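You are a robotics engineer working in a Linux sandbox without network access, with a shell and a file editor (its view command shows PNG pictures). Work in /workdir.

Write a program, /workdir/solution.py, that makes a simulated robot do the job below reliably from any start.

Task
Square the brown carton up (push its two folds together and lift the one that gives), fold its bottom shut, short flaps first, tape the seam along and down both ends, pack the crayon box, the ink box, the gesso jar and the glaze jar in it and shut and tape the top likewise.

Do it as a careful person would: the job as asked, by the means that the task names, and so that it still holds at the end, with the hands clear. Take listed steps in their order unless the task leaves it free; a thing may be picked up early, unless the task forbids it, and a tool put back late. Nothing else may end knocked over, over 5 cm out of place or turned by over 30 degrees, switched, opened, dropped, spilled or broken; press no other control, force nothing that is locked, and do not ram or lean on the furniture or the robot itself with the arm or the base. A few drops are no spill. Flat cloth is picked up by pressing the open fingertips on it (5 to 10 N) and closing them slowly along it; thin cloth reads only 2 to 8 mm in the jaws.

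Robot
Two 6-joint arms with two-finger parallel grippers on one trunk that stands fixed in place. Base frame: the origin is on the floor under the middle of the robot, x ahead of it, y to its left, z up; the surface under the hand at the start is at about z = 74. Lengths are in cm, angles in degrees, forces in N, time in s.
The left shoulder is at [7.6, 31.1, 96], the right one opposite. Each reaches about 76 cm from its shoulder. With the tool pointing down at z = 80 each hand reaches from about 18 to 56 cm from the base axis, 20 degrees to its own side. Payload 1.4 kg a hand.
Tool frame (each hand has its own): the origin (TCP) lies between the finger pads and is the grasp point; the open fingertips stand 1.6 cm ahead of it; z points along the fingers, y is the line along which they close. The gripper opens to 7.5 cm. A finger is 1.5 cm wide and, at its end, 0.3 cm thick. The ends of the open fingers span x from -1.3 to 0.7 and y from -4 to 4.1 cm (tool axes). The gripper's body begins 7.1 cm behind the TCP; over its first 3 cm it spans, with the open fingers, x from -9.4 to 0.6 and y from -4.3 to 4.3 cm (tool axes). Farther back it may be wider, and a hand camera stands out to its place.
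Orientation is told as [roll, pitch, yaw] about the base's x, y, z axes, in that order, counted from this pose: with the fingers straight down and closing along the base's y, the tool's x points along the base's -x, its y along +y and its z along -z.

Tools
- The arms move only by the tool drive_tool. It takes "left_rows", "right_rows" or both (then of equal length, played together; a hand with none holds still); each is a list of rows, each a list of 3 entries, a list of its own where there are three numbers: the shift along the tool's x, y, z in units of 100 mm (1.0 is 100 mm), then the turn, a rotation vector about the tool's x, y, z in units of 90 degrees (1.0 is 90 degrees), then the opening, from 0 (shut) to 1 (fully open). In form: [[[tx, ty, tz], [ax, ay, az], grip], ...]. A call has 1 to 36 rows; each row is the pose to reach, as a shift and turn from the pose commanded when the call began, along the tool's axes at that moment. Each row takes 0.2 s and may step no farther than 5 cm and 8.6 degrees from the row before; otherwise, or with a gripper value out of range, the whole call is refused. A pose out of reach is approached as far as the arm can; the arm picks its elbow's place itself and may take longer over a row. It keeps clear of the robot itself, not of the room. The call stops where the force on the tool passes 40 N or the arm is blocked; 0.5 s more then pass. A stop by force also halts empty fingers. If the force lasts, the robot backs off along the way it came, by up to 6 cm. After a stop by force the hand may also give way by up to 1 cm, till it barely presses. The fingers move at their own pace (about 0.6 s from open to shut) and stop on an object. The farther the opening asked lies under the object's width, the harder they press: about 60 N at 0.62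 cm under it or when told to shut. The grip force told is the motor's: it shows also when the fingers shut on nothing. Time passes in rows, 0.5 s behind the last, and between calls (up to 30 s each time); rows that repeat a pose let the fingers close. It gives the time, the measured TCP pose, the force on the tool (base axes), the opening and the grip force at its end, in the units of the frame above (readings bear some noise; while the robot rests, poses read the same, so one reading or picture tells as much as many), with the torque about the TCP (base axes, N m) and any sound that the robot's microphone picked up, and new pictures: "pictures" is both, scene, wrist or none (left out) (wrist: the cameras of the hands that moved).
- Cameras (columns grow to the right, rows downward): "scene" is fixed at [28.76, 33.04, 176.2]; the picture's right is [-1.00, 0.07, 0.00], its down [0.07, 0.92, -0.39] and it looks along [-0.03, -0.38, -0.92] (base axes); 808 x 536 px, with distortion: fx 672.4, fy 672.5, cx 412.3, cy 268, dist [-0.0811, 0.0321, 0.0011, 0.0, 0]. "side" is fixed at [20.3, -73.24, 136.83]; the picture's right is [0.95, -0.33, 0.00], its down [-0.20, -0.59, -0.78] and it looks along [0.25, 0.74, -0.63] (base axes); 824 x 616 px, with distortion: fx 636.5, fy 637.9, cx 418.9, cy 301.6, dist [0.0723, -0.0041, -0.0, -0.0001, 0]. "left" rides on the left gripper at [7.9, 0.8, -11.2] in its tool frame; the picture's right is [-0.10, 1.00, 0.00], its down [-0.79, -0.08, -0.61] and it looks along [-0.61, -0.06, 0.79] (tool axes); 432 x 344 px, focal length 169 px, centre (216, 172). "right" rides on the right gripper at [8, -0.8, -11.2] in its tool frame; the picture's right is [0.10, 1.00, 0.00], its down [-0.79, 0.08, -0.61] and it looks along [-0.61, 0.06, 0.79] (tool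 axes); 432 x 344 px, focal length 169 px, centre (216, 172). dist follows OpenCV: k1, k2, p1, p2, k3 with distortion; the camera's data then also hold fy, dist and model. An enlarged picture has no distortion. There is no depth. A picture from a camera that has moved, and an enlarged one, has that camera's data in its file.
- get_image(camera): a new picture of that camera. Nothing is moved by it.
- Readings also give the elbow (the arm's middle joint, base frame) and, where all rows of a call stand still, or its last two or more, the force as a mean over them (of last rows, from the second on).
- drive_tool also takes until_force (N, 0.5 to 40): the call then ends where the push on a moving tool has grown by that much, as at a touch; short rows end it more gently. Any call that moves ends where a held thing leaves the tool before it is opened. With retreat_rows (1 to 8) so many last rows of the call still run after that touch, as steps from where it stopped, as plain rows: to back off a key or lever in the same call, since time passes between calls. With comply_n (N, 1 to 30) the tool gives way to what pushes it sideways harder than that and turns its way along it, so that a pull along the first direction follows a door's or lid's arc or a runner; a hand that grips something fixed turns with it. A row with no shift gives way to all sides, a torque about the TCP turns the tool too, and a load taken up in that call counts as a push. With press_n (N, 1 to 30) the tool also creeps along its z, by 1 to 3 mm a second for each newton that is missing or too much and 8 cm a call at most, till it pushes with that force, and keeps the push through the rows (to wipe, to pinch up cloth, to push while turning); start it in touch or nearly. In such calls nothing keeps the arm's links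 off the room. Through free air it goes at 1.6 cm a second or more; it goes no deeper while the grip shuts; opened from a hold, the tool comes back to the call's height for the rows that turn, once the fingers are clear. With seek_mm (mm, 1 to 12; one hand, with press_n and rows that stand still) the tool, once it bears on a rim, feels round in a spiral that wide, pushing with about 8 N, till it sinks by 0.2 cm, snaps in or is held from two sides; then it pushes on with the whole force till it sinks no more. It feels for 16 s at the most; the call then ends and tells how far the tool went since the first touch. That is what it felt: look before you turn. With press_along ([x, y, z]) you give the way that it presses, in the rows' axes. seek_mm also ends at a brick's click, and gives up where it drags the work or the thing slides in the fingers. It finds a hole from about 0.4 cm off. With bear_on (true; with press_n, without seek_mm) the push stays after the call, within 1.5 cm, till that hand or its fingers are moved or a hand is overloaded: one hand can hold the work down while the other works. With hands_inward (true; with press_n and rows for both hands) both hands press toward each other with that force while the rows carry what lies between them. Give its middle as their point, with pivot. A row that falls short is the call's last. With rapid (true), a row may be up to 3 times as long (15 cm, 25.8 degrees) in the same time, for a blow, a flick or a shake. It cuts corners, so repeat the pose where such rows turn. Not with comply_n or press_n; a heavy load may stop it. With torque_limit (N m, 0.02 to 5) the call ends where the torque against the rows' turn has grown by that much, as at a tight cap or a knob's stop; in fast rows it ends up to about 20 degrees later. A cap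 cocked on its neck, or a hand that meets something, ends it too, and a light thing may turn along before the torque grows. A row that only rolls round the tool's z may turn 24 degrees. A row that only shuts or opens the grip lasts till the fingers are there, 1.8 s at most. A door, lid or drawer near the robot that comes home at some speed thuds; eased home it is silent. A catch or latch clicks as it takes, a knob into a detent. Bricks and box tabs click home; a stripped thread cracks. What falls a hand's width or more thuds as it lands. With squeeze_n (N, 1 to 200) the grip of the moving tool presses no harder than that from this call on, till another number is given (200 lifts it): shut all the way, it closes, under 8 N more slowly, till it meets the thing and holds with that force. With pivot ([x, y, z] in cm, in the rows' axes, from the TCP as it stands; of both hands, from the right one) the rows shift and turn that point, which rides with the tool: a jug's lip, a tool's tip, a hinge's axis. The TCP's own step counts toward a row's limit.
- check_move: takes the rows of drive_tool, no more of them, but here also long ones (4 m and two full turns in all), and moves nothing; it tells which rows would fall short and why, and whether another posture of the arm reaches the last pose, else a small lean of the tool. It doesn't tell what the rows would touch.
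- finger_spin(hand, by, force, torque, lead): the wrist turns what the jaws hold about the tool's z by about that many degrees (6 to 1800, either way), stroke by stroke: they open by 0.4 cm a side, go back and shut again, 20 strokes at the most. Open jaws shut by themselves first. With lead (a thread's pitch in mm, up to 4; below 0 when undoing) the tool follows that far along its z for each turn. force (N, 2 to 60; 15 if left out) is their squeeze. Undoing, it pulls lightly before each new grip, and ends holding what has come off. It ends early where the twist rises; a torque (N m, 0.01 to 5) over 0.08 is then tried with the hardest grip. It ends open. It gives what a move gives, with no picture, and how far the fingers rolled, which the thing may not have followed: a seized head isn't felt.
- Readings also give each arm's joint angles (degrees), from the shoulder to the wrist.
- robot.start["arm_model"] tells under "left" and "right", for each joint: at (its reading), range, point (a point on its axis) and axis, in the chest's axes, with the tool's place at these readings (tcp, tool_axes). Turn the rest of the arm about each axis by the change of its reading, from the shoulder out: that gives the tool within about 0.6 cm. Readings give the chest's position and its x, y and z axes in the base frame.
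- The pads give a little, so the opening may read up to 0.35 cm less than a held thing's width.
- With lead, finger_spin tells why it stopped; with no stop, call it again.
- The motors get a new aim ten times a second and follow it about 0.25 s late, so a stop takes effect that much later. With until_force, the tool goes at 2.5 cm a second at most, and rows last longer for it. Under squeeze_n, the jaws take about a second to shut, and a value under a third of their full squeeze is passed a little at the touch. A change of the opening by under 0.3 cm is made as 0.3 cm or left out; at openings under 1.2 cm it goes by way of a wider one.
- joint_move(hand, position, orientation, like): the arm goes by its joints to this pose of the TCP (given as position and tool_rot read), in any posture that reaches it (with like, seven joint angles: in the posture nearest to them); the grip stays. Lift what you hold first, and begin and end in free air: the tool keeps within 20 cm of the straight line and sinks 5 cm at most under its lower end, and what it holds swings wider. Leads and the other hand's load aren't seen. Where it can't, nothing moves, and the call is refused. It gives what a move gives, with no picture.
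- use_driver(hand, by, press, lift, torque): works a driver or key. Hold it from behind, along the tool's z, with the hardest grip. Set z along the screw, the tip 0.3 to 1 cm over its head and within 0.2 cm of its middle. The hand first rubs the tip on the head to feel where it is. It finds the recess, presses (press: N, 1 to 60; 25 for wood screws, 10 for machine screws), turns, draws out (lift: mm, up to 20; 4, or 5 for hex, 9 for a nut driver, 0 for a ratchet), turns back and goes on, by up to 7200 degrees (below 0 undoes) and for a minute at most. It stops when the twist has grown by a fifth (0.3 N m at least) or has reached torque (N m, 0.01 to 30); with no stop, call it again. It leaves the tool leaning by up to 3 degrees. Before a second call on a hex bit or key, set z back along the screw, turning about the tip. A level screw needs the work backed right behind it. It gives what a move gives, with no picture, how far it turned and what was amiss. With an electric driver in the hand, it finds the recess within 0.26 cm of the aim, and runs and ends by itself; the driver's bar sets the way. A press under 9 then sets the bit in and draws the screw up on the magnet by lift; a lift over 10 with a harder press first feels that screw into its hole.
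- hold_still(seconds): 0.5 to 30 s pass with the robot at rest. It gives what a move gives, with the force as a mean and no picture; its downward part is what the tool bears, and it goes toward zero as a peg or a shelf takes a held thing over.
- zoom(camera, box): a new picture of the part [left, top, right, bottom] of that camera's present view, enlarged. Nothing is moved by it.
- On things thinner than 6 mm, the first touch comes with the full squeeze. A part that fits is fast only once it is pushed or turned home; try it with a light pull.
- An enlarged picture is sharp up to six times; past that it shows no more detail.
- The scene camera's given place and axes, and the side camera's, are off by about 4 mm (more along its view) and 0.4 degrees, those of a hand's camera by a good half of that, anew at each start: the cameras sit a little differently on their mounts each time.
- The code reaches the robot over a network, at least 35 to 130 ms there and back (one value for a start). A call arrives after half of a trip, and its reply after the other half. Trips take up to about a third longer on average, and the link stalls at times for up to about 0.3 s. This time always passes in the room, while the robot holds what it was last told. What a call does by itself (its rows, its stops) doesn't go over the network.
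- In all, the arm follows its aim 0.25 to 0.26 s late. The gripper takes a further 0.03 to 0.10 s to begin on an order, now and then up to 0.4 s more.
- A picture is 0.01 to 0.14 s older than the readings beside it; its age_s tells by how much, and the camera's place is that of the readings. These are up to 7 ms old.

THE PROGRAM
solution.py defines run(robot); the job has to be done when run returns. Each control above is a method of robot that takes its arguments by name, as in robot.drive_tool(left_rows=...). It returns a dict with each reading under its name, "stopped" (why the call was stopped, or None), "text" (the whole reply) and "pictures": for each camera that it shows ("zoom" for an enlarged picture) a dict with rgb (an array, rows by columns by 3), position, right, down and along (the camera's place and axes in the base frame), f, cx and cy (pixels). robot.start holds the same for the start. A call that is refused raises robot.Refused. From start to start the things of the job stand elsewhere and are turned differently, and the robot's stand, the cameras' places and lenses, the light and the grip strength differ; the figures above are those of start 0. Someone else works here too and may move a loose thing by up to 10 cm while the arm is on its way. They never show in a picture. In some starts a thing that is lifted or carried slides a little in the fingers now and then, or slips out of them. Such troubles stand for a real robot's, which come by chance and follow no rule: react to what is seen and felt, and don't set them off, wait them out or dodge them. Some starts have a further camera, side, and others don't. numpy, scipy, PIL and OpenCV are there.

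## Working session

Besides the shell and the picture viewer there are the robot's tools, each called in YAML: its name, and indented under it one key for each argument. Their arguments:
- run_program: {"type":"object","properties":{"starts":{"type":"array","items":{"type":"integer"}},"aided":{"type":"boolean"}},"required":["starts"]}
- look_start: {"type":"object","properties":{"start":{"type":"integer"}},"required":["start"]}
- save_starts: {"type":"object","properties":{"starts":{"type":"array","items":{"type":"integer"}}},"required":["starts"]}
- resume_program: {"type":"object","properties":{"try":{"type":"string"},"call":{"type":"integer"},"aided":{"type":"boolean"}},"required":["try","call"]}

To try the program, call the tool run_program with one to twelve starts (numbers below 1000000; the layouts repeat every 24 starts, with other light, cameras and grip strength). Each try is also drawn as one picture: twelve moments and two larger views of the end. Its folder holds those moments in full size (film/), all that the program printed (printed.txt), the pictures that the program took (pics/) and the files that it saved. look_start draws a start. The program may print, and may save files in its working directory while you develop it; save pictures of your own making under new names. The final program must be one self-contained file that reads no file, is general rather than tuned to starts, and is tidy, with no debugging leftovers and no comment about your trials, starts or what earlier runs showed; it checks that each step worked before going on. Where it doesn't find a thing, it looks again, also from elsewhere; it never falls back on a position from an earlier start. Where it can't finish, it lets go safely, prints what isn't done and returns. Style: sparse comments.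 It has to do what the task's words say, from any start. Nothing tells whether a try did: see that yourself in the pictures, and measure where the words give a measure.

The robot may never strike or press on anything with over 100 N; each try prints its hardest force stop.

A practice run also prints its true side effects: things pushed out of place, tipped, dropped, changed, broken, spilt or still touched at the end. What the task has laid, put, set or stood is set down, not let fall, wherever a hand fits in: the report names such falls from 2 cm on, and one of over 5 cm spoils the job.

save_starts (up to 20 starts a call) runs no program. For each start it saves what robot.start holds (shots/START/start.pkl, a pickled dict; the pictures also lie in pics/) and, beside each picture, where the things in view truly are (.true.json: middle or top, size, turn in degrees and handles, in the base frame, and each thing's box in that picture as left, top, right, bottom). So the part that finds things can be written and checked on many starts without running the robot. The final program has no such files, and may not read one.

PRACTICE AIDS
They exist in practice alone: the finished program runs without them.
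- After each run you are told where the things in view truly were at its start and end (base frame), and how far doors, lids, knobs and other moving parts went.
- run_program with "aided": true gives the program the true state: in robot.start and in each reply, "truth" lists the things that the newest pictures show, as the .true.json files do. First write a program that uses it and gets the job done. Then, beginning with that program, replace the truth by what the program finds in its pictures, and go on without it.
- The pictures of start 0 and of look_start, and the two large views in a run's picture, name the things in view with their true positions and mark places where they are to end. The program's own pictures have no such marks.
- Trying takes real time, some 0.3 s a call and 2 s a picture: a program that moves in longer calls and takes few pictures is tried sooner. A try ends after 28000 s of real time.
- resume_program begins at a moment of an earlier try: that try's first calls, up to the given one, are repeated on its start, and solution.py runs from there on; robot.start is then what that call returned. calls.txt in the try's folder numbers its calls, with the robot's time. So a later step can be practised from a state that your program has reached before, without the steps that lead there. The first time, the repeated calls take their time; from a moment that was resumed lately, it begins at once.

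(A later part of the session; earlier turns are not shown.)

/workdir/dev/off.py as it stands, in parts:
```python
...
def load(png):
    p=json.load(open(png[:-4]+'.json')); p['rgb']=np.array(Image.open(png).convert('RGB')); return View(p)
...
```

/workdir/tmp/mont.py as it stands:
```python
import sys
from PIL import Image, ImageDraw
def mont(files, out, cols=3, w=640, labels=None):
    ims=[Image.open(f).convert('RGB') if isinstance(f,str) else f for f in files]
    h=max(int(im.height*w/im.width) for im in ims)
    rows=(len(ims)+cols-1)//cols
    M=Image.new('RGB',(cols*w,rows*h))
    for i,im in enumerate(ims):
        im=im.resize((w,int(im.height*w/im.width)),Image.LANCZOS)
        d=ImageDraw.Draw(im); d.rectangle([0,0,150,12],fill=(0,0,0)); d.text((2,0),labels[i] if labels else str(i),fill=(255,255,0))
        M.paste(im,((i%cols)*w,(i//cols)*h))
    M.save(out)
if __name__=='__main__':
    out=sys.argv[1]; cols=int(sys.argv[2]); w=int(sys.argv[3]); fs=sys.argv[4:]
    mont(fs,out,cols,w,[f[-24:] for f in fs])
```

```bash
cd /workdir; cat dev/kin.py dev/bot.py
```

```text
import numpy as np
from scipy.spatial.transform import Rotation as Rot

DOWN = np.diag([-1.0, 1.0, -1.0])
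EX, EY, EZ = np.eye(3)


def unit(v):
    v = np.asarray(v, float)
    return v / np.linalg.norm(v)


def rot(axis, deg):
    return Rot.from_rotvec(unit(axis) * np.radians(deg)).as_matrix()


def pose(p=(0, 0, 0), R=np.eye(3)):
    T = np.eye(4)
    T[:3, :3], T[:3, 3] = R, p
    return T


def inv(T):
    return pose(-T[:3, :3].T @ T[:3, 3], T[:3, :3].T)


def at(T, p):
    return np.asarray(p, float) @ T[:3, :3].T + T[:3, 3]


def turn_between(A, B):
    return np.degrees(Rot.from_matrix(A[:3, :3].T @ B[:3, :3]).magnitude())


def blend(A, B, s):
    w = Rot.from_matrix(A[:3, :3].T @ B[:3, :3]).as_rotvec()
    return pose(A[:3, 3] * (1 - s) + B[:3, 3] * s, A[:3, :3] @ Rot.from_rotvec(w * s).as_matrix())


def axes(z, x):
    z = unit(z)
    x = unit(x - z * np.dot(x, z))
    return np.column_stack([x, np.cross(z, x), z])


def wrap(a):
    return (a + 180.0) % 360.0 - 180.0


class Chain:
    """Joint angles: base turn, shoulder, elbow, wrist pitch, wrist swing, roll."""
    UPPER, FORE, BEND, WRIST, HAND, OFFSET = 26.4, 25.22, 13.76, 7.39, 16.64, 4.39
    LOW = np.array([-148.0, -88, 2, -88, 2, -118])
    HIGH = np.array([173.0, 118, 175, 88, 178, 118])

    def __init__(self, side):
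        self.sign = 1.0 if side == 'right' else -1.0
        self.base = np.array([6.0, -30.0 * self.sign, 96.0])

    def frames(self, q):
        s = self.sign
        A = rot(EZ, s * q[0])
        lean = lambda a: A @ np.array([np.sin(np.radians(a)), 0, np.cos(np.radians(a))])
        shoulder = self.base + 2.0 * A[:, 0]
        elbow = shoulder + self.UPPER * lean(q[1])
        wrist = elbow + self.FORE * lean(q[1] + q[2] - self.BEND)
        pitch = q[1] + q[2] + q[3]
        swing = wrist + self.WRIST * lean(pitch)
        R = A @ rot(EY, pitch) @ rot(EX, s * (q[4] - 90)) @ rot(EZ, s * q[5])
        return shoulder, elbow, wrist, swing, pose(swing + R @ [self.OFFSET, 0, self.HAND], R)

    def fk(self, q):
        return self.frames(q)[-1]

    def ik(self, T):
        s, R = self.sign, T[:3, :3]
        v = T[:3, 3] - R @ [self.OFFSET, 0, self.HAND] - self.base
        turn = np.degrees(np.arctan2(v[1], v[0]))
        M = rot(EZ, -turn) @ R
        swing = -np.degrees(np.arcsin(np.clip(M[1, 2], -1, 1)))
        pitch = 110 + wrap(np.degrees(np.arctan2(M[0, 2], M[2, 2])) - 110)
        roll = np.degrees(np.arctan2(M[1, 0], M[1, 1]))
        r = np.hypot(v[0], v[1]) - 2.0 - self.WRIST * np.sin(np.radians(pitch))
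        h = v[2] - self.WRIST * np.cos(np.radians(pitch))
        d = np.hypot(r, h)
        c = (d * d - self.UPPER ** 2 - self.FORE ** 2) / (2 * self.UPPER * self.FORE)
        knee = np.arccos(np.clip(c, -1, 1))
        shoulder = np.degrees(np.arctan2(r, h) - np.arctan2(self.FORE * np.sin(knee), self.UPPER + self.FORE * np.cos(knee)))
        elbow = np.degrees(knee) + self.BEND - 100 * max(c - 1, 0)
        return np.array([s * turn, shoulder, elbow, pitch - shoulder - elbow, 90 + s * swing, s * roll])

    def margin(self, q):
        low = self.LOW.copy()
        low[2] = self.BEND + 12
        return float(np.minimum(q - low, self.HIGH - q).min())

    def jacobian(self, q):
        """Tool motion (cm, radians) per radian of each joint."""
        T = self.fk(q)
        J = np.zeros((6, 6))
        for i in range(6):
            U = self.fk(q + np.eye(6)[i] * 0.01)
            J[:3, i] = U[:3, 3] - T[:3, 3]
            J[3:, i] = Rot.from_matrix(U[:3, :3] @ T[:3, :3].T).as_rotvec()
        return J / np.radians(0.01)

    STIFF = np.array([350.0, 350, 350, 13.5, 13.5, 10])

    def pushing(self, T, force, point=(0, 0, 1.0)):
        """The command under which the soft arm stands at T while it pushes with that force at a point of the tool."""
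        q = self.ik(T)
        load = np.r_[force, np.cross(T[:3, :3] @ point, force)] * [1, 1, 1, 1, 1, 1] / 100
        return self.fk(q + np.degrees(self.jacobian(q).T @ load / self.STIFF))

    def loaded(self, T, *loads):
        """The same for several (force, point) pairs."""
        q = self.ik(T)
        load = sum(np.r_[f, np.cross(T[:3, :3] @ p, f)] for f, p in loads) / 100
        return self.fk(q + np.degrees(self.jacobian(q).T @ load / self.STIFF))
import pickle
SIDES = ('left', 'right')


class Bot:
    def __init__(self, robot):
        self.robot = robot
        self.chain = {s: Chain(s) for s in SIDES}
        self.log = []
        self.mem = {}
        self.base = 0
        self.take(robot.start)
        self.cmd = {s: self.tcp(s) for s in SIDES}
        self.grip = {s: min(1.0, self.now[s + '_grip_width'] / 7.5) for s in SIDES}

    def take(self, r, tag=''):
        if 'left_position' in r:
            self.now = r
        if 'truth' in r:
            self.truth = getattr(self, 'truth', {})
            self.truth.update({t['name'].replace('brown carton ', ''): t for t in r['truth']})
            self.fresh = [t['name'].replace('brown carton ', '') for t in r['truth']]
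        self.log.append(dict({k: v for k, v in r.items() if k != 'pictures'}, tag=tag, grip=dict(getattr(self, 'grip', {})), mem={k: (v.tolist() if hasattr(v, 'tolist') else v) for k, v in self.mem.items()}, cmd={s: T.copy() for s, T in getattr(self, 'cmd', {}).items()}))
        return r

    def save(self):
        pickle.dump(self.log, open('log.pkl', 'wb'))

    def tcp(self, s):
        R = Rot.from_euler('xyz', self.now[s + '_tool_rot'], degrees=True).as_matrix() @ DOWN
        return pose(self.now[s + '_position'], R)

    def joints(self, s):
        return np.delete(np.array(self.now[s + '_joint angles'], float), 2)

    def force(self, s):
        return np.array(self.now.get(s + '_mean force', self.now[s + '_contact_force']))

    def play(self, left=None, right=None, **kw):
        plan = {s: [p if isinstance(p, tuple) else (p, None) for p in v] for s, v in (('left', left), ('right', right)) if v}
        n = max(len(v) for v in plan.values())
        for v in plan.values():
            v += [v[-1]] * (n - len(v))
        pics = kw.pop('pictures', 'none')
        for i in range(0, n, 36):
            args = {}
            for s, v in plan.items():
                rows = []
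                for T, g in v[i:i + 36]:
                    self.grip[s] = self.grip[s] if g is None else g
                    D = inv(self.cmd[s]) @ T
                    rows.append([(D[:3, 3] / 10).tolist(), (Rot.from_matrix(D[:3, :3]).as_rotvec() / (np.pi / 2)).tolist(), float(self.grip[s])])
                args[s + '_rows'] = rows
            r = self.robot.drive_tool(pictures=pics if i + 36 >= n else 'none', **args, **kw)
            for s, v in plan.items():
                self.cmd[s] = v[i:i + 36][-1][0].copy()
            self.take(r)
            short = [l for l in r['text'].split('\n') if 'out of reach' in l]
            if r['stopped'] or short:
                print('STOPPED', self.base + len(self.log) - 1, (r['stopped'] or '')[:75], short)
                for s in plan:
                    self.cmd[s] = self.tcp(s)
                self.log[-1]['cmd'] = {s: T.copy() for s, T in self.cmd.items()}
                break
        return r

    def line(self, A, B, cm=3.0, deg=7.0):
        n = int(np.ceil(max(np.linalg.norm(B[:3, 3] - A[:3, 3]) / cm, turn_between(A, B) / deg, 1e-3)))
        return [blend(A, B, (i + 1) / n) for i in range(n)]

    def route(self, s, poses, cm=3.0, deg=7.0):
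        out, A = [], self.cmd[s]
        for B in poses:
            out += self.line(A, B, cm, deg)
            A = B
        return out

    def swing(self, s, B, A=None, cm=3.5, deg=7.0):
        c = self.chain[s]
        A = self.cmd[s] if A is None else A
        qa, qb = c.ik(A), c.ik(B)
        if c.margin(qb) < 0:
            print('MARGIN', s, np.round(qb))
        for n in range(1, 200):
            P = [A] + [c.fk(qa + (qb - qa) * (i + 1) / n) for i in range(n)]
            if all(np.linalg.norm(a[:3, 3] - b[:3, 3]) < cm and turn_between(a, b) < deg for a, b in zip(P, P[1:])):
                return P[1:]

    def move(self, s, *poses, cm=3.0, deg=7.0, **kw):
        for T in poses:
            q = self.chain[s].ik(T)
            if self.chain[s].margin(q) < 0:
                print('MARGIN', s, np.round(q))
        return self.play(**{s: self.route(s, poses, cm, deg)}, **kw)

    def go(self, s, T, **kw):
        return self.play(**{s: self.swing(s, T)}, **kw)

    def jaws(self, s, g, rows=1, **kw):
        return self.play(**{s: [(self.cmd[s], g)] * rows}, **kw)

    def pic(self, cam):
        return self.take(self.robot.get_image(camera=cam))['pictures'][cam]

    def zoom(self, cam, box):
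        return self.take(self.robot.zoom(camera=cam, box=[int(b) for b in box]))['pictures']['zoom']

    def wait(self, t):
        return self.take(self.robot.hold_still(seconds=t))

    def show(self, tag='', sides=SIDES):
        out = f'#{self.base + len(self.log) - 1} t={self.now["time"]} {tag}'
        for s in sides:
            d = self.tcp(s)[:3, 3] - self.cmd[s][:3, 3]
            out += f' | {s[0]} {np.round(self.tcp(s)[:3, 3], 1)} d{np.round(d, 2)} {turn_between(self.tcp(s), self.cmd[s]):.1f} F{np.round(self.force(s), 1)} w{self.now[s + "_grip_width"]}'
        print(out)

    def folds(self):
        T = self.truth
        g = lambda n: ('%4.0f' % T[n]['now'] + (' ' if n in self.fresh else '?')) if n in T else '  -- '
        c = T.get('brown carton')
        print('   walls', g('left wall'), g('right wall'), g('back wall'), ' bot LRFB', *[g(k + ' bottom flap') for k in ('left', 'right', 'front', 'back')],
              ' top', *[g(k + ' top flap') for k in ('left', 'right', 'front', 'back')], c and (c['centre'], c['yaw'], c['tilt'], 'brown carton' in self.fresh))


def tool(p, yaw=0.0, pitch=0.0, roll=0.0):
    """pitch > 0 points the fingers forward (along the yaw heading); roll > 0 points them to the left."""
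    return pose(p, rot(EZ, yaw) @ rot(EY, -pitch) @ rot(EX, roll) @ DOWN)


def moved(T, d):
    T = T.copy()
    T[:3, 3] += d
    return T
```

```bash
cd /workdir; cat dev/extra.py dev/cam.py dev/off.py dev/mk.py
```

```text
ROLLER = np.array([23.4, -3.35, 0.2])


def gun_pose(p, heading, lean):
    """The gun with its roller's middle at p, travelling along the heading; lean > 0 lets the roller trail."""
    d = rot(EZ, heading) @ EX
    c, s = np.cos(np.radians(lean)), np.sin(np.radians(lean))
    gx, gy = -c * EZ - s * d, -c * d + s * EZ
    R = np.column_stack([gx, gy, np.cross(gx, gy)])
    return pose(np.asarray(p, float) - R @ ROLLER, R)


TABLE = 74.0


def level(p, yaw=0.0):
    return pose(p, rot(EZ, yaw))


def tip_pose(p, pitch=0.0, roll=0.0, yaw=0.0, along=1.6):
    """The tool with the point `along` its fingers at p; rolled about the frame's x after pitching."""
    R = rot(EZ, yaw) @ rot(EX, roll) @ rot(EY, -pitch) @ DOWN
    return pose(np.asarray(p, float) - along * R[:, 2], R)


def t_flat(b):
    c = b.truth['brown carton']
    yaw = c['yaw'] + 90
    return level(np.r_[c['centre'][:2], TABLE] + rot(EZ, yaw) @ [0, 11, 0], yaw)


LONG, WIDE, HIGH, FLAP = 11.35, 8.35, 5.05, 8.05
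SIGN = dict(left=1.0, right=-1.0)


def t_carton(b):
    """Carton frame from the truth: y along the long walls (left), z from bottom to top."""
    T = b.truth
    c = lambda n: np.array(T[n]['centre'], float)
    walls = [n for n in ('left wall', 'right wall', 'back wall') if n in T]
    z = -np.array(T[walls[0]]['axis'], float)
    y = c('left wall') - c('right wall')
    p = (c('left wall') + c('right wall')) / 2
    z = unit(z); y = unit(y - z * (y @ z))
    return pose(p, np.column_stack([np.cross(y, z), y, z]))


def tip_over(b, K0, goal, pinch, ends, pitches, lean=40, F=6):
    """Turns the carton by a quarter about its long axis; `ends` is its extent along its z."""
    corners = np.array([[x, 0, z] for x in (-WIDE, WIDE) for z in ends])
    yaw0 = np.degrees(np.arctan2(-K0[0, 1], K0[1, 1]))
    R0 = rot(EZ, -yaw0) @ K0[:3, :3]
    R0 = rot(EY, 90 * round(np.degrees(np.arctan2(R0[0, 2], R0[2, 2])) / 90))
    def hands(s, out=0.0, F=F, lift=0.0):
        yaw = yaw0 * (1 - s)
        R = rot(EZ, yaw) @ rot(EY, 90 * s) @ R0
        K = pose(np.r_[K0[:2, 3] * (1 - s) + np.array(goal) * s, TABLE - (corners @ R.T)[:, 2].min() + lift], R)
        P = {}
        for h, sg in SIGN.items():
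            T = tool([0, 0, 0], yaw, pitches[0] * (1 - s) + pitches[1] * s, -sg * lean) @ pose(R=rot(EZ, sg * 12))
            lead = np.array([0.6, -sg * 0.3, 1.6])
            T = moved(T, at(K, [pinch[0], sg * (LONG + out), pinch[1]]) - at(T, lead))
            P[h] = b.chain[h].pushing(T, -sg * F * K[:3, 1], lead)
        return P
    def go(*Ps, cm=2.5, **kw):
        rows = {h: [] for h in SIDES}; A = dict(b.cmd)
        for P in Ps:
            n = max(len(b.line(A[h], P[h], cm)) for h in SIDES)
            for h in SIDES: rows[h] += [blend(A[h], P[h], (i + 1) / n) for i in range(n)]
            A = P
        b.play(**rows, **kw)
        K = t_carton(b); print(b.base + len(b.log) - 1, K[:3, 3], 'z', K[:3, 2], 'y', K[:3, 1], b.force('left'), b.force('right'))
    b.grip = dict(left=0, right=0)
    P = hands(0, 4, 0, 14)
    b.play(**{h: b.swing(h, P[h]) for h in SIDES})
    go(hands(0, 3, 0))
    go(hands(0, 0, 0), hands(0), cm=0.6, pictures='scene')
    go(*[hands(s, lift=min(0.7, s * 7)) for s in np.linspace(0, 0.5, 9)[1:]], cm=1.5)
    b.pic('side')
    go(*[hands(s, lift=0.7) for s in np.linspace(0.5, 1, 9)[1:]], cm=1.5, pictures='scene')
    go(hands(1, lift=-0.2), cm=0.4)
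    go(hands(1, 0, 0), hands(1, 3, 0), cm=0.8)
    go(hands(1, 5, 0, 5), pictures='scene')
    b.folds()


def both(b, *Ps, cm=2.5, **kw):
    rows = {h: [] for h in Ps[0]}; A = dict(b.cmd)
    for P in Ps:
        n = max(len(b.line(A[h], P[h], cm)) for h in P)
        for h in P: rows[h] += [blend(A[h], P[h], (i + 1) / n) for i in range(n)]
        A = P
    return b.play(**rows, **kw)


def t_stand(b):
    """Level frame at the middle of the standing carton's upper rim."""
    K = t_carton(b)
    return level(K[:3, 3] + [0, 0, HIGH], np.degrees(np.arctan2(-K[0, 1], K[1, 1])))


def t_gun(b):
    g = b.truth['red tape gun']
    return g


def flap_pinch(W, side, a, out=0, r=5.5, dip=10):
    """side -1: the near long flap, +1: the far one; taken at its left end."""
    F = W @ pose([side * 8.0, 0, 0], rot(EY, -side * a))
    T = F @ pose([0, 0, 0], rot(EX, dip) @ axes(-EY, -EZ))
    return moved(T, at(F, [0, 9.0 + out, r]) - at(T, [0, 0, 1.6]))


H2 = pose([3.5, 0, -0.7], axes([np.sin(0.436), 0, -np.cos(0.436)], EX))


def gun_cmd(b, p, heading, lean, F=(0, 0, 0)):
    T = gun_pose(p, heading, lean) @ H2
    q = b.chain['right'].ik(T)
    if b.chain['right'].margin(q) < 3: print('MARGIN', np.round(q))
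    return b.chain['right'].loaded(T, (np.array([0, 0, 4.8]), at(inv(H2), [10, 1.5, 0])), (np.array(F, float), at(inv(H2), ROLLER)))


CAMS = dict(left=([7.9, 0.8, -11.2], [-0.61, -0.06, 0.79]), right=([8.0, -0.8, -11.2], [-0.61, 0.06, 0.79]))


def zoom_at(b, cam, p, size):
    v = View(b.pic(cam)); u = v.pixels(p); r = size * v.K[0, 0] / np.linalg.norm(np.asarray(p) - v.p)
    h, w = v.rgb.shape[:2]
    return b.zoom(cam, [max(0, u[0] - r * 1.25), max(0, u[1] - r), min(w, u[0] + r * 1.25), min(h, u[1] + r)])


def t_stand(b):
    c = b.truth['inside']
    return level(np.r_[c['top'][:2], 92.15 if c['top'][2] > 88 else 84.5], wrap(2 * (c['yaw'] + 90)) / 2)


def cam_pose(s):
    p, z = CAMS[s]
    x = [-0.10, 1.0, 0] if s == 'left' else [0.10, 1.0, 0]
    return pose(p, axes(z, np.array(x)))
import cv2


class View:
    def __init__(self, pic):
        self.rgb = np.asarray(pic['rgb'])
        self.R = np.column_stack([unit(pic[k]) for k in ('right', 'down', 'along')])
        self.p = np.array(pic['position'], float)
        self.K = np.array([[pic['f'], 0, pic['cx']], [0, pic.get('fy', pic['f']), pic['cy']], [0, 0, 1.0]])
        self.dist = np.array(pic.get('dist', np.zeros(5)), float)

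    def pixels(self, P):
        P = np.asarray(P, float)
        Q = (P.reshape(-1, 3) - self.p) @ self.R
        x, y = (Q[:, :2] / np.maximum(Q[:, 2:], 1e-3)).T
        k1, k2, p1, p2, k3 = self.dist
        r2 = np.minimum(x * x + y * y, 1.5)
        g = 1 + r2 * (k1 + r2 * (k2 + r2 * k3))
        u = x * g + 2 * p1 * x * y + p2 * (r2 + 2 * x * x)
        v = y * g + p1 * (r2 + 2 * y * y) + 2 * p2 * x * y
        return (np.column_stack([u, v]) * np.diag(self.K)[:2] + self.K[:2, 2] - 0.5).reshape(P.shape[:-1] + (2,))

    def rays(self, uv):
        uv = np.asarray(uv, float)
        n = cv2.undistortPoints(uv.reshape(-1, 1, 2) + 0.5, self.K, self.dist).reshape(-1, 2)
        return (np.column_stack([n, np.ones(len(n))]) @ self.R.T).reshape(uv.shape[:-1] + (3,))

    def on_level(self, uv, z):
        d = self.rays(uv)
        return self.p + d * ((z - self.p[2]) / d[..., 2:])

    def plan(self, z, x0, x1, y0, y1, step=0.2):
        """The level z seen from above: rows run along x, columns along y."""
        X, Y = np.meshgrid(np.arange(x0, x1, step), np.arange(y0, y1, step), indexing='ij')
        uv = self.pixels(np.dstack([X, Y, np.full_like(X, z)])).astype(np.float32)
        return cv2.remap(self.rgb, uv[..., 0], uv[..., 1], cv2.INTER_LINEAR)
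import json,pickle,glob,os,sys
from PIL import Image, ImageDraw
for f in ('kin','bot','cam'): exec(open(f'/workdir/dev/{f}.py').read())
sys.path.insert(0,'/workdir/tmp')
from mont import mont
np.set_printoptions(suppress=True, precision=2, linewidth=200)
def load(png):
    p=json.load(open(png[:-4]+'.json')); p['rgb']=np.array(Image.open(png).convert('RGB')); return View(p)
def grid(img,x0,y0,step,every=5):
    im=Image.fromarray(img); d=ImageDraw.Draw(im)
    for x in range(int(np.ceil(x0/every))*every,int(x0+img.shape[0]*step),every):
        r=(x-x0)/step; d.line([0,r,im.width,r],fill=(255,255,0)); d.text((2,r),f'x{x}',fill=(255,0,255))
    for y in range(int(np.ceil(y0/every))*every,int(y0+img.shape[1]*step),every):
        c=(y-y0)/step; d.line([c,0,c,im.height],fill=(255,255,0)); d.text((c+2,2),f'y{y}',fill=(255,0,255))
    return im
#!/usr/bin/env python3
"""mk.py exp.py [try call]: builds solution.py from the dev library and an experiment."""
import sys,os,pickle,py_compile,numpy as np
os.chdir('/workdir')
src=''.join(open(f'dev/{f}.py').read()+'\n' for f in ('kin','bot','cam','extra') if os.path.exists(f'dev/{f}.py'))+open(sys.argv[1]).read()
init='None'; base=0; parent=None
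if len(sys.argv)>2:
    t,call=sys.argv[2],int(sys.argv[3]); base=call; parent=t
    while True:
        L=pickle.load(open(t+'/log.pkl','rb'))
        b0=L[0].get('base',10 if t[5:8] in('007','008','009') else 0)
        if call>b0 or not L[0].get('parent'): break
        t=L[0]['parent']
    e=L[call-b0]
    init=repr(dict(cmd={s:T.tolist() for s,T in e['cmd'].items()},grip=e.get('grip',dict(left=0,right=0)),mem=e.get('mem',{})))
src+=f'''

def run(robot):
    np.set_printoptions(suppress=True, precision=2, linewidth=200)
    from numpy import array
    b = Bot(robot)
    b.base = {base}
    b.log[0].update(base={base}, parent={parent!r})
    init = {init}
    if init:
        b.cmd = {{s: np.array(T) for s, T in init['cmd'].items()}}
        b.grip = init['grip']
        b.mem = init['mem']
    try:
        main(b)
    finally:
        b.save()
'''
open('solution.py','w').write(src); py_compile.compile('solution.py',doraise=True)
```

```bash
cd /workdir; cat dev/e4.py dev/e6.py dev/e7.py dev/e8.py dev/e9.py; cat tmp/t6.py tmp/lay.py; ls runs/036_start4 runs/036_start4/pics | head -60
```

```text
def main(b):
    b.pic('scene')
    W0=t_flat(b); W1=level([42,-11.5+9,TABLE])
    pl,pr=20,25
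    lead=dict(left=np.array([0.6,-0.3,1.6]),right=np.array([0.6,0.3,1.6]))
    dz=dict(left=0,right=0)
    def hand(s,W,p,lean=28):
        T=W@tip_pose([0,0,0],pl if s=='left' else pr,-lean if s=='left' else lean)
        return moved(T,at(W,p)-at(T,lead[s])+[0,0,dz[s]])
    f=dict(left=lambda h:hand('left',W0,[0,1.0,h+0.28]),right=lambda h:hand('right',W0,[0,-39,h+0.28]))
    b.grip=dict(left=0,right=0)
    b.play(left=b.swing('left',f['left'](10)),right=b.swing('right',f['right'](10)))
    b.play(left=b.route('left',[f['left'](1)]),right=b.route('right',[f['right'](1)]))
    b.play(**{s:b.route(s,[f[s](0.2),b.chain[s].pushing(f[s](-0.3),[0,0,-4],lead[s])],cm=0.4) for s in SIDES})
    for s in SIDES:
        dz[s]=at(b.tcp(s),lead[s])[2]-TABLE-0.28; print(s,dz[s],b.force(s))
    h=dict(left=0.42,right=0.92); y=dict(left=0,right=-38); sg=dict(left=1,right=-1)
    P=lambda s,out:hand(s,W0,[0,y[s]+sg[s]*out,h[s]])
    b.play(**{s:[P(s,1.0)]*2 for s in SIDES})
    print([at(b.tcp(s),lead[s])-[0,0,dz[s]] for s in SIDES])
    b.play(**{s:b.route(s,[P(s,-0.8)],cm=0.3) for s in SIDES})
    E={s:at(inv(W0)@b.tcp(s),lead[s])-[0,0,dz[s]] for s in SIDES}; print(E,b.force('left'),b.force('right'))
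    W0=moved(W0,W0[:3,1]*(E['left'][1]+E['right'][1]+38)/2)
    def poses(deg,W,gain=1.0,cap=14,out=0,sink=0):
        a=np.radians(deg)
        C=np.array([0,-22-(16-sink)*np.cos(a),0.35+(16-sink)*np.sin(a)]); A=np.array([0,0,0.35])
        d=unit(A-C); tau=min(12+deg,70); F=gain*min(cap,tau/(22*16*np.sin(a)/np.linalg.norm(A-C)))
        rl=np.interp(deg,[70,105],[28,42])
        L=hand('left',W,[0,out+np.interp(deg,[10,90],[0,0.3]),0.6*np.sin(np.radians(rl))+0.15],rl)
        R=hand('right',W,C+[0,-out,0])
        d=W[:3,:3]@d; e=W[:3,1]
        fl=-e*F*(d@e)
        if deg>100:
            s=np.interp(deg,[100,125],[0,1]); d=unit(d*(1-s)+s*np.array([0,0.3,-1])); t=W[:3,:3]@[0,np.sin(a),np.cos(a)]
            F=gain*tau/16/(d@t)
        return b.chain['left'].pushing(L,fl,lead['left']),b.chain['right'].pushing(R,F*d,lead['right'])
    def rep(tag):
        t=b.truth; print(len(b.log)-1,tag,'|',t['left wall']['now'],t['brown carton']['centre'],t['brown carton']['tilt'],t['brown carton']['yaw'],b.force('left'),b.force('right'),at(b.tcp('left'),lead['left']),at(b.tcp('right'),lead['right']))
    def run(P,tag,**kw):
        P=P+P[-1:]*1; b.play(left=[p[0] for p in P],right=[p[1] for p in P],**kw); rep(tag)
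    def to(P,n):
        return [(blend(b.cmd['left'],P[0],s),blend(b.cmd['right'],P[1],s)) for s in np.linspace(0,1,n+1)[1:]]
    run(to(poses(2,W0,cap=4),5),'4N'); run(to(poses(2,W0,cap=10),5),'10N')
    run([poses(a,W0,cap=10+a) for a in np.linspace(2,10,8)],10)
    if b.truth['left wall']['now']<5: b.pic('side'); return
    sk=lambda a:np.interp(a,[20,60],[0,0.4])
    run([poses(a,W0,sink=sk(a)) for a in np.linspace(10,45,14)],45)
    run([poses(45,moved(blend(W0,W1,np.clip(s,0,1)),[0,0,0.6*min(1,(s+0.2)*5,(1.2-s)*5)]),sink=sk(45)) for s in np.linspace(-0.2,1.2,15)],'shift')
    run([poses(a,W1,sink=sk(a)) for a in np.linspace(45,75,12)],75)
    run([poses(a,W1,sink=sk(a)) for a in np.linspace(75,105,12)],105,pictures='scene')
    b.move('left',moved(b.cmd['left'],[-2,5,3]),moved(b.cmd['left'],[-10,18,14])); rep('away')
    a0=105
    for a1 in (120,135,150,135,120,105,90,75):
        P=[poses(a,W1,gain=1 if a1>a0 else np.interp(a,[90,150],[0,0.8]),sink=0.4)[1] for a in np.linspace(a0,a1,8)]; b.play(right=P+P[-1:],pictures='scene' if a1==150 else 'none'); rep(a1); a0=a1
    b.move('right',moved(b.cmd['right'],[-2,-5,6])); rep('free'); b.pic('scene'); b.pic('side')
def main(b):
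    b.pic('scene'); b.pic('side')
    W=t_stand(b); print(W[:3,3])
    def tipat(T,p,F=(0,0,0),lead=(0,0,1.6)):
        T=W@T; return moved(T,at(W,p)-at(T,lead))
    def LF(h,a,r=6.0,off=0.8,F=0,up=0,y=0):
        sg=SIGN[h]; c,s=np.cos(np.radians(a)),np.sin(np.radians(a)); o=off-0.4*s
        T=tipat(tool([0,0,0],-55,58) if h=='left' else tool([0,0,0],60,35),[-sg*(8-r*s+o*c),y,r*c+o*s+up],lead=[0.6*s,0,1.6])
        return b.chain[h].pushing(T,F*W[:3,:3]@[sg*c,0,-s])
    both(b,{h:moved(b.cmd[h],[0,sg*6,4]) for h,sg in SIGN.items()})
    b.go('left',LF('left',0,off=2.5,up=5,y=8)); b.move('left',LF('left',0,off=2.5,y=8))
    H=lambda z:tipat(tool([0,0,0],0,17),[2,0,z],lead=[0.6,0,1.6])
    b.grip['right']=1
    b.go('right',H(7)); b.move('right',H(3.5),pictures='wrist'); b.move('right',H(-1.5),cm=0.7,pictures='scene'); b.show('hold'); b.folds()
    a0=0
    for a1 in (15,30,45,60,75,90):
        b.move('left',*[LF('left',a,F=min(4,a*0.06),y=8) for a in np.linspace(a0,a1,3)],cm=0.7); b.show(f'{a1}'); b.folds(); a0=a1
    b.pic('side')
    b.move('right',H(12)); b.folds()
    b.grip['right']=0
    b.go('right',LF('right',0,off=2.5,up=5,y=-3)); b.move('right',LF('right',0,off=2.5,y=-3)); b.folds()
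    b.move('right',*[LF('right',a,F=min(4,a*0.06),y=-3) for a in np.linspace(0,90,10)],cm=0.7,pictures='scene'); b.show('far'); b.folds()
    b.wait(4); b.pic('side')
    both(b,*[{h:LF(h,a,y=y) for h,y in (('left',8),('right',-3))} for a in np.linspace(90,30,5)]); b.folds()
    both(b,{h:moved(b.cmd[h],[0,sg*6,3]) for h,sg in SIGN.items()},pictures='scene'); b.pic('side'); b.folds()
def main(b):
    b.pic('scene')
    W=t_stand(b); print(W[:3,3])
    def tipat(T,p,lead=(0,0,1.6)):
        T=W@T; return moved(T,at(W,p)-at(T,lead))
    pinch=lambda a,out=0: flap_pinch(W,-1,a,out)
    both(b,{h:moved(b.cmd[h],[0,sg*6,4]) for h,sg in SIGN.items()})
    b.move('left',moved(b.cmd['left'],[0,10,2]))
    b.grip['left']=0.5
    b.go('left',pinch(0,8)); b.move('left',pinch(0),cm=1.5)
    b.jaws('left',0,2,squeeze_n=40)
    H=lambda z:tipat(tool([0,0,0],0,15),[0.3-(z+1)*0.2,0,z],lead=[0.6,0,1.6])
    b.grip['right']=1
    b.go('right',H(8)); b.move('right',H(3.5)); b.move('right',H(-1.2),cm=0.7); b.folds()
    b.move('left',*[pinch(a) for a in np.linspace(0,47,9)[1:]],cm=0.7)
    b.move('right',H(8)); b.go('right',tool([38,-30,100],0,30))
    b.move('left',*[pinch(a) for a in np.linspace(47,78,6)[1:]],cm=0.7); b.wait(3); b.folds()
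    b.move('left',*[pinch(a) for a in np.linspace(78,45,6)[1:]],cm=0.7); b.jaws('left',0.3,2); b.move('left',pinch(45,6),pictures='scene'); b.folds()
    W=t_stand(b)
    pinch=lambda a,out=0: flap_pinch(W,1,a,out,dip=20)
    for a in (0,45,78): print(b.chain['left'].ik(pinch(a)))
    b.grip['left']=0.5
    b.move('left',pinch(0,6)); b.move('left',pinch(0),cm=1.5); b.jaws('left',0,2); b.folds()
    b.move('left',*[pinch(a) for a in np.linspace(0,78,14)[1:]],cm=0.7); b.wait(3); b.show('far'); b.folds()
    b.move('left',*[pinch(a) for a in np.linspace(78,45,6)[1:]],cm=0.7); b.jaws('left',0.3,2); b.move('left',pinch(45,6),pictures='scene'); b.folds()
    # the gun
    G=pose([37,-42.7,76.9]); H=tool([3.5,0,-0.5],pitch=20)
    b.grip['right']=0.7
    b.go('right',moved(G@H,[0,0,10])); b.move('right',G@H,cm=1.5,pictures='wrist'); b.jaws('right',0,2,squeeze_n=200); b.show('gun',['right']); print(t_gun(b))
    G2=pose([37,-42,76.9],rot(EZ,42))
    b.move('right',moved(G@H,[0,0,0.6]),moved(G2@H,[0,0,0.6]),G2@H,cm=1,deg=4); b.jaws('right',0.7,2); b.move('right',moved(G2@H,[0,0,10]),pictures='both'); print(t_gun(b))
    H2=pose([3.5,0,-0.7],axes([np.sin(0.436),0,-np.cos(0.436)],EX))
    print(b.chain['right'].ik(G2@H2))
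    b.go('right',moved(G2@H2,[0,0,10])); b.move('right',G2@H2,cm=1.5,pictures='both'); b.jaws('right',0,2); b.show('gun',['right']); print(t_gun(b))
    b.move('right',moved(G2@H2,[0,0,2]),cm=0.4); b.move('right',moved(G2@H2,[0,0,12]),cm=1.5,pictures='both'); b.show('gun',['right']); print(t_gun(b))
def main(b):
    b.pic('scene')
    W=t_stand(b); W1=level([43,-12,92.15],25)
    b.grip['left']=0.4
    b.move('left',moved(b.cmd['left'],[0,2,0]),flap_pinch(W,-1,38,7)); b.move('left',flap_pinch(W,-1,38),cm=1.5); b.jaws('left',0,2,squeeze_n=40)
    b.move('right',moved(b.cmd['right'],[-3,-6,16]),cm=2)
    b.move('left',*[flap_pinch(blend(W,W1,s),-1,38) for s in np.linspace(0,1,8)],cm=1.5); b.jaws('left',0.3,2); b.move('left',flap_pinch(W1,-1,38,6),pictures='scene')
    W=t_stand(b); yaw=np.degrees(np.arctan2(W[1,0],W[0,0])); print(W[:3,3],yaw); b.folds()
    def hold(y,z,F=0,pitch=55):
        T=W@tool([0,0,0],-90,pitch); lead=[0.6,0,1.6]
        return b.chain['left'].pushing(moved(T,at(W,[0,y,z])-at(T,lead)),[0,0,-F],lead)
    b.grip['left']=1
    b.move('left',moved(b.cmd['left'],[0,3,7])); b.go('left',hold(5,8)); b.move('left',hold(5,3,4),hold(5,0.4,18),cm=1); b.show('held',['left']); b.folds()
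    def G(y,z,lean=0,F=(0,0,0),x=-0.3): return gun_cmd(b,at(W,[x,y,z]),90+yaw,lean,W[:3,:3]@F)
    def rep(tag):
        G=inv(W)@b.tcp('right')@inv(H2); r=at(G,ROLLER); c=b.truth['brown carton']
        print(b.base+len(b.log)-1,tag,r,'lean %.0f'%np.degrees(np.arctan2(-G[1,0],-G[2,0])),'F',b.force('right')@W[:3,:3],b.now.get('heard',''),c['centre'],c['yaw'],c['tilt'])
        return 'snap' in str(b.now.get('heard',''))
    b.play(right=b.swing('right',G(-20,0),cm=2,deg=4))
    b.move('right',G(-15,-5),cm=1.5); rep('near')
    b.move('right',G(-11,-5),cm=0.5); rep('touch')
    b.move('right',G(-11,2.3),G(-9.5,2.3),G(-9.5,1.5,0,[0,0,-5]),cm=0.6); rep('over')
    b.move('right',G(-3,1.5,0,[0,0.5,-5]),cm=0.8,pictures='scene'); rep('mid'); b.zoom('left',[120,60,330,230])
    T=b.tcp('left'); b.move('left',moved(T,[0,0,1]),moved(T,[-2,6,5]),cm=1.5)
    b.go('left',tool([25,55,100],20,20))
    b.move('right',G(4,1.5,30,[0,0.5,-5]),G(9.5,1.5,55,[0,0.5,-4]),cm=0.8,deg=3); rep('top')
    b.now_side=b.pic('side')
    def zm(cam='side'):
        u=View(b.now_side).pixels(at(W,[0,11,-2])); b.zoom(cam,[u[0]-100,u[1]-80,u[0]+100,u[1]+80])
    for y,z in ((11,1.4),(12.2,0.8),(12.3,-0.5),(12.1,-2),(11.9,-3.5),(11.7,-5)):
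        b.move('right',G(y,z,55),cm=0.4); s=rep((y,z))
        if s: break
    zm()
    for y,z,l in ((12.2,-6,50),(12.7,-7,45),(13.2,-7.5,38),(13.5,-8,30),(14,-8,20)):
        if s: break
        b.move('right',G(y,z,l),cm=0.4,deg=2); s=rep((y,z,l))
    b.move('right',G(17,z,l),G(17,6,20),G(-10,8,0),G(-25,8,0),cm=2,deg=5); zm()
    zoom_at(b,'scene',at(W,[0,0,0]),14)
def main(b):
    rng=np.random.default_rng(1); data=[]
    b.pic('scene')
    P=np.array([b.truth[n]['centre'] for n in ('crayon box','ink box','gesso jar','glaze jar')])
    park=dict(left=tool([22,58,100],40,20),right=tool([22,-48,100],-30,20))
    for s in SIDES:
        o='right' if s=='left' else 'left'
        b.go(o,park[o]); c=b.chain[s]; C=cam_pose(s); Ts=[]
        while len(Ts)<16:
            T=tool([rng.uniform(20,50),rng.uniform(-12,40) if s=='left' else rng.uniform(-25,12),rng.uniform(92,108)],rng.uniform(-150,150),rng.uniform(-20,60),rng.uniform(-45,45))
            q=c.ik(T)
            if c.margin(q)<10 or at(T,[[8.5,0,-12],[-10,0,-5.5]])[:,2].min()<86 or at(T,[[8.5,0,-12],[-10,0,-5.5],[-4,0,-20]])[:,0].max()>54: continue
            if s=='right' and (q[0]>65 or c.frames(q)[3][1]>12): continue
            Q=at(inv(T@C),P); u=Q[:,:2]/Q[:,2:]
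            if Q[:,2].min()>12 and abs(u[:,0]).max()<0.9 and u[:,1].min()>-0.8 and u[:,1].max()<0.05: Ts.append((q,T))
        q=c.ik(b.cmd[s])
        while Ts:
            i=int(np.argmin([abs(a-q).max() for a,_ in Ts])); q,T=Ts.pop(i)
            r=b.play(**{s:b.swing(s,T)+[T]})
            if r['stopped']: continue
            u=at(inv(T@C),P); u=u[:,:2]/u[:,2:]*169+[216,172]; lo=np.maximum(u.min(0)-50,0); hi=np.minimum(u.max(0)+50,[432,344])
            pic=b.zoom(s,[*lo,*hi]); print(s,np.round(q),pic['rgb'].shape,len(b.fresh))
            data.append(dict(s=s,q=b.joints(s),T=b.tcp(s),pic={k:v for k,v in pic.items() if k!='rgb'},shape=pic['rgb'].shape,truth=[b.truth[n] for n in b.fresh]))
    pickle.dump(data,open('cal.pkl','wb'))
exec(open('/workdir/dev/off.py').read())
for k in range(24):
    s=f'{k:2d}'
    for cam in ('scene','left','right'):
        f=f'shots/{k}/pics/000_{cam}.png'; v=load(f); T=json.load(open(f[:-4]+'.true.json'))['things']; E=[]
        for t in T:
            if 'box' in t and ('jar' in t['name'] or t['name'] in('ink box','crayon box')):
                l,tp,r,bt=t['box']; h,w=v.rgb.shape[:2]
                if l<2 or tp<2 or r>w-2 or bt>h-2: continue
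                R=rot(EZ,t['yaw']); P=np.array([[a,b,c] for a in(-.5,.5) for b in(-.5,.5) for c in(-.5,.5)])*t['size']
                if 'jar' in t['name']: P=np.array([[2.5*np.cos(a),2.5*np.sin(a),z] for a in np.linspace(0,6.28,24) for z in(-2,2)])
                u=v.pixels(P@R.T+t['centre']); m=(u.min(0)+u.max(0))/2+0.5
                E.append((np.array([l+r,tp+bt])/2-m)/v.K[0,0]*57.3)
        s+=f'  {cam} '+(str(np.round(np.mean(E,0),1))+str(len(E)) if E else '-')
    v=load(f'shots/{k}/pics/000_scene.png')
    print(s,' cam',np.round(v.p),'f %.0f'%v.K[0,0],v.rgb.shape[:2],'side' if os.path.exists(f'shots/{k}/pics/000_side.png') else '')
import json,glob,numpy as np
for k in range(24):
    T={}
    for f in glob.glob(f'shots/{k}/pics/*.true.json'):
        for t in json.load(open(f))['things']: T[t['name']]=t
    s=f"{k:2d} "
    s+=str(T['leaflet']['centre'][:2]) if 'leaflet' in T else '   --   '
    w=T.get('brown carton left wall'); 
    if w: 
        a=w['axis']; p=np.array(w['pivot'][:2]); c=np.array(w['centre'][:2]); u=(c-p)/np.linalg.norm(c-p)
        s+=f" cart{np.round(p-3*u,0)} {np.degrees(np.arctan2(u[1],u[0]))-90:4.0f} "
    for n in ('crayon box','ink box','gesso jar','glaze jar'):
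        t=T.get(n); s+=f" {n[:3]}({t['centre'][0]:3.0f},{t['centre'][1]:3.0f}"+(f",{t['yaw']:4.0f})" if 'box' in n else ')') if t else ' --'
    g=T.get('red tape gun')
    if g: s+=f" gun{np.round(np.array(g['handles'][0][:2]),0)} {g['yaw']}"
    print(s)
runs/036_start4:
cal.pkl
calls.txt
film
film.png
log.pkl
pics
printed.txt
solution.py

runs/036_start4/pics:
000_left.json
000_left.png
000_right.json
000_right.png
000_scene.json
000_scene.png
000_side.json
000_side.png
001_scene.json
001_scene.png
005_zoom.json
005_zoom.png
007_zoom.json
007_zoom.png
009_zoom.json
009_zoom.png
012_zoom.json
012_zoom.png
014_zoom.json
014_zoom.png
016_zoom.json
016_zoom.png
019_zoom.json
019_zoom.png
021_zoom.json
021_zoom.png
023_zoom.json
023_zoom.png
026_zoom.json
026_zoom.png
028_zoom.json
028_zoom.png
031_zoom.json
031_zoom.png
033_zoom.json
033_zoom.png
035_zoom.json
035_zoom.png
038_zoom.json
038_zoom.png
041_zoom.json
041_zoom.png
045_zoom.json
045_zoom.png
047_zoom.json
047_zoom.png
049_zoom.json
049_zoom.png
052_zoom.json
```

View /workdir/start0/pics/000_scene.png

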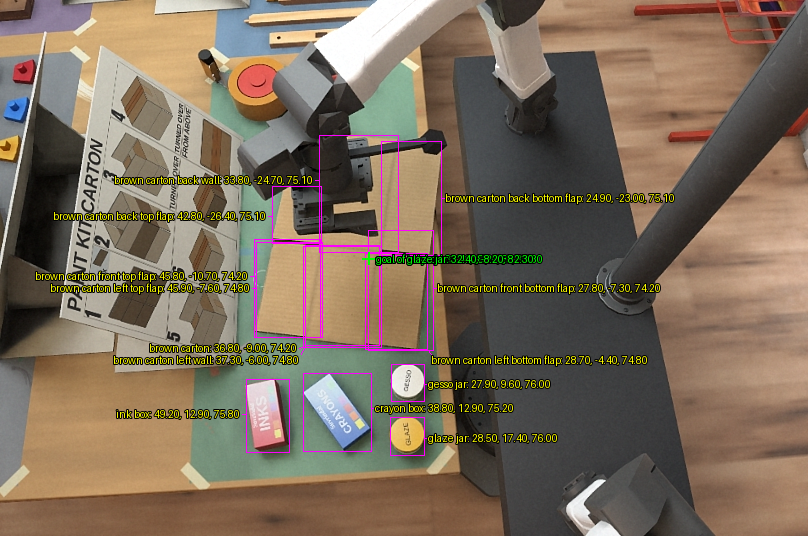

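```bash
cd /workdir; python3 - <<'E'
import pickle,numpy as np
D=pickle.load(open('runs/036_start4/cal.pkl','rb'))
print(len(D)); d=D[0]; print(d['q'],d['pic'],d['shape'])
for t in d['truth']: print(t)
print([len(d['truth']) for d in D])
E
python3 tmp/mont.py tmp/m.png 4 400 $(ls runs/036_start4/pics/*_zoom.png | sed -n '1~2p' | head -16)
```

```text
32
[  9.5 -10.3  96.9  65.6  82.1 -63.6] {'position': array([ 31.18,  36.45, 114.57]), 'right': array([0.8966, 0.2059, 0.3919]), 'down': array([-0.1878, -0.6248,  0.7579]), 'along': array([ 0.4009, -0.7532, -0.5215]), 'f': 377.1, 'cx': 202.6, 'cy': 383.0, 'age_s': 0.024} (344, 432, 3)
{'name': 'brown carton', 'centre': [51.3, -4.3, 74.2], 'size': [22.0, 10.1, 0.4], 'yaw': -87.0, 'tilt': 0, 'foot_top_z': [74.0, 74.3]}
{'name': 'crayon box', 'centre': [54.2, 19.1, 75.2], 'size': [10.5, 5.0, 2.4], 'yaw': -78.0, 'tilt': 0, 'foot_top_z': [74.0, 76.4]}
{'name': 'brown carton inside', 'top': [46.9, -4.6, 82.3], 'size': [20.8, 14.8], 'yaw': -87.0}
{'name': 'ink box', 'centre': [70.0, 18.2, 75.8], 'size': [9.5, 4.5, 3.6], 'yaw': -54.0, 'tilt': 0, 'foot_top_z': [74.0, 77.6]}
{'name': 'gesso jar', 'centre': [43.4, 14.7, 76.0], 'size': [5.0, 5.0, 4.0], 'yaw': 145.0, 'tilt': 0, 'foot_top_z': [74.0, 78.0]}
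{'name': 'glaze jar', 'centre': [42.1, 23.8, 76.0], 'size': [5.0, 5.0, 4.0], 'yaw': -56.0, 'tilt': 0, 'foot_top_z': [74.0, 78.0]}
{'name': 'brown carton back bottom flap', 'centre': [43.1, -20.8, 75.1], 'handles': [[40.1, -24.5, 75.1]], 'moves': 'turns', 'axis': [0.05, -1.0, 0.0], 'pivot': [47.2, -20.6, 75.1], 'now': 0.0, 'shut_open': [90.0, 0.0]}
{'name': 'easel top rail', 'centre': [55.0, -54.5, 74.7], 'size': [20.0, 2.8, 1.4], 'yaw': 0.0, 'tilt': 0, 'foot_top_z': [74.0, 75.4]}
{'name': 'easel mast', 'centre': [55.4, -60.0, 74.6], 'size': [2.2, 1.2, 29.8], 'yaw': -90.0, 'tilt': 90, 'foot_top_z': [74.0, 75.2]}
{'name': 'brown carton left bottom flap', 'centre': [42.4, -1.8, 74.8], 'handles': [[39.4, -4.5, 74.9]], 'moves': 'turns', 'axis': [0.05, -1.0, 0.03], 'pivot': [46.5, -1.6, 74.8], 'now': 0.0, 'shut_open': [90.0, 0.0]}
{'name': 'easel upright', 'centre': [55.5, -65.0, 74.7], 'size': [1.8, 1.4, 21.0], 'yaw': -90.0, 'tilt': 90, 'foot_top_z': [74.0, 75.4]}
[11, 15, 13, 12, 13, 13, 15, 14, 14, 13, 14, 13, 10, 11, 15, 10, 16, 16, 14, 15, 11, 13, 14, 13, 14, 13, 14, 15, 14, 16, 16, 14]
```

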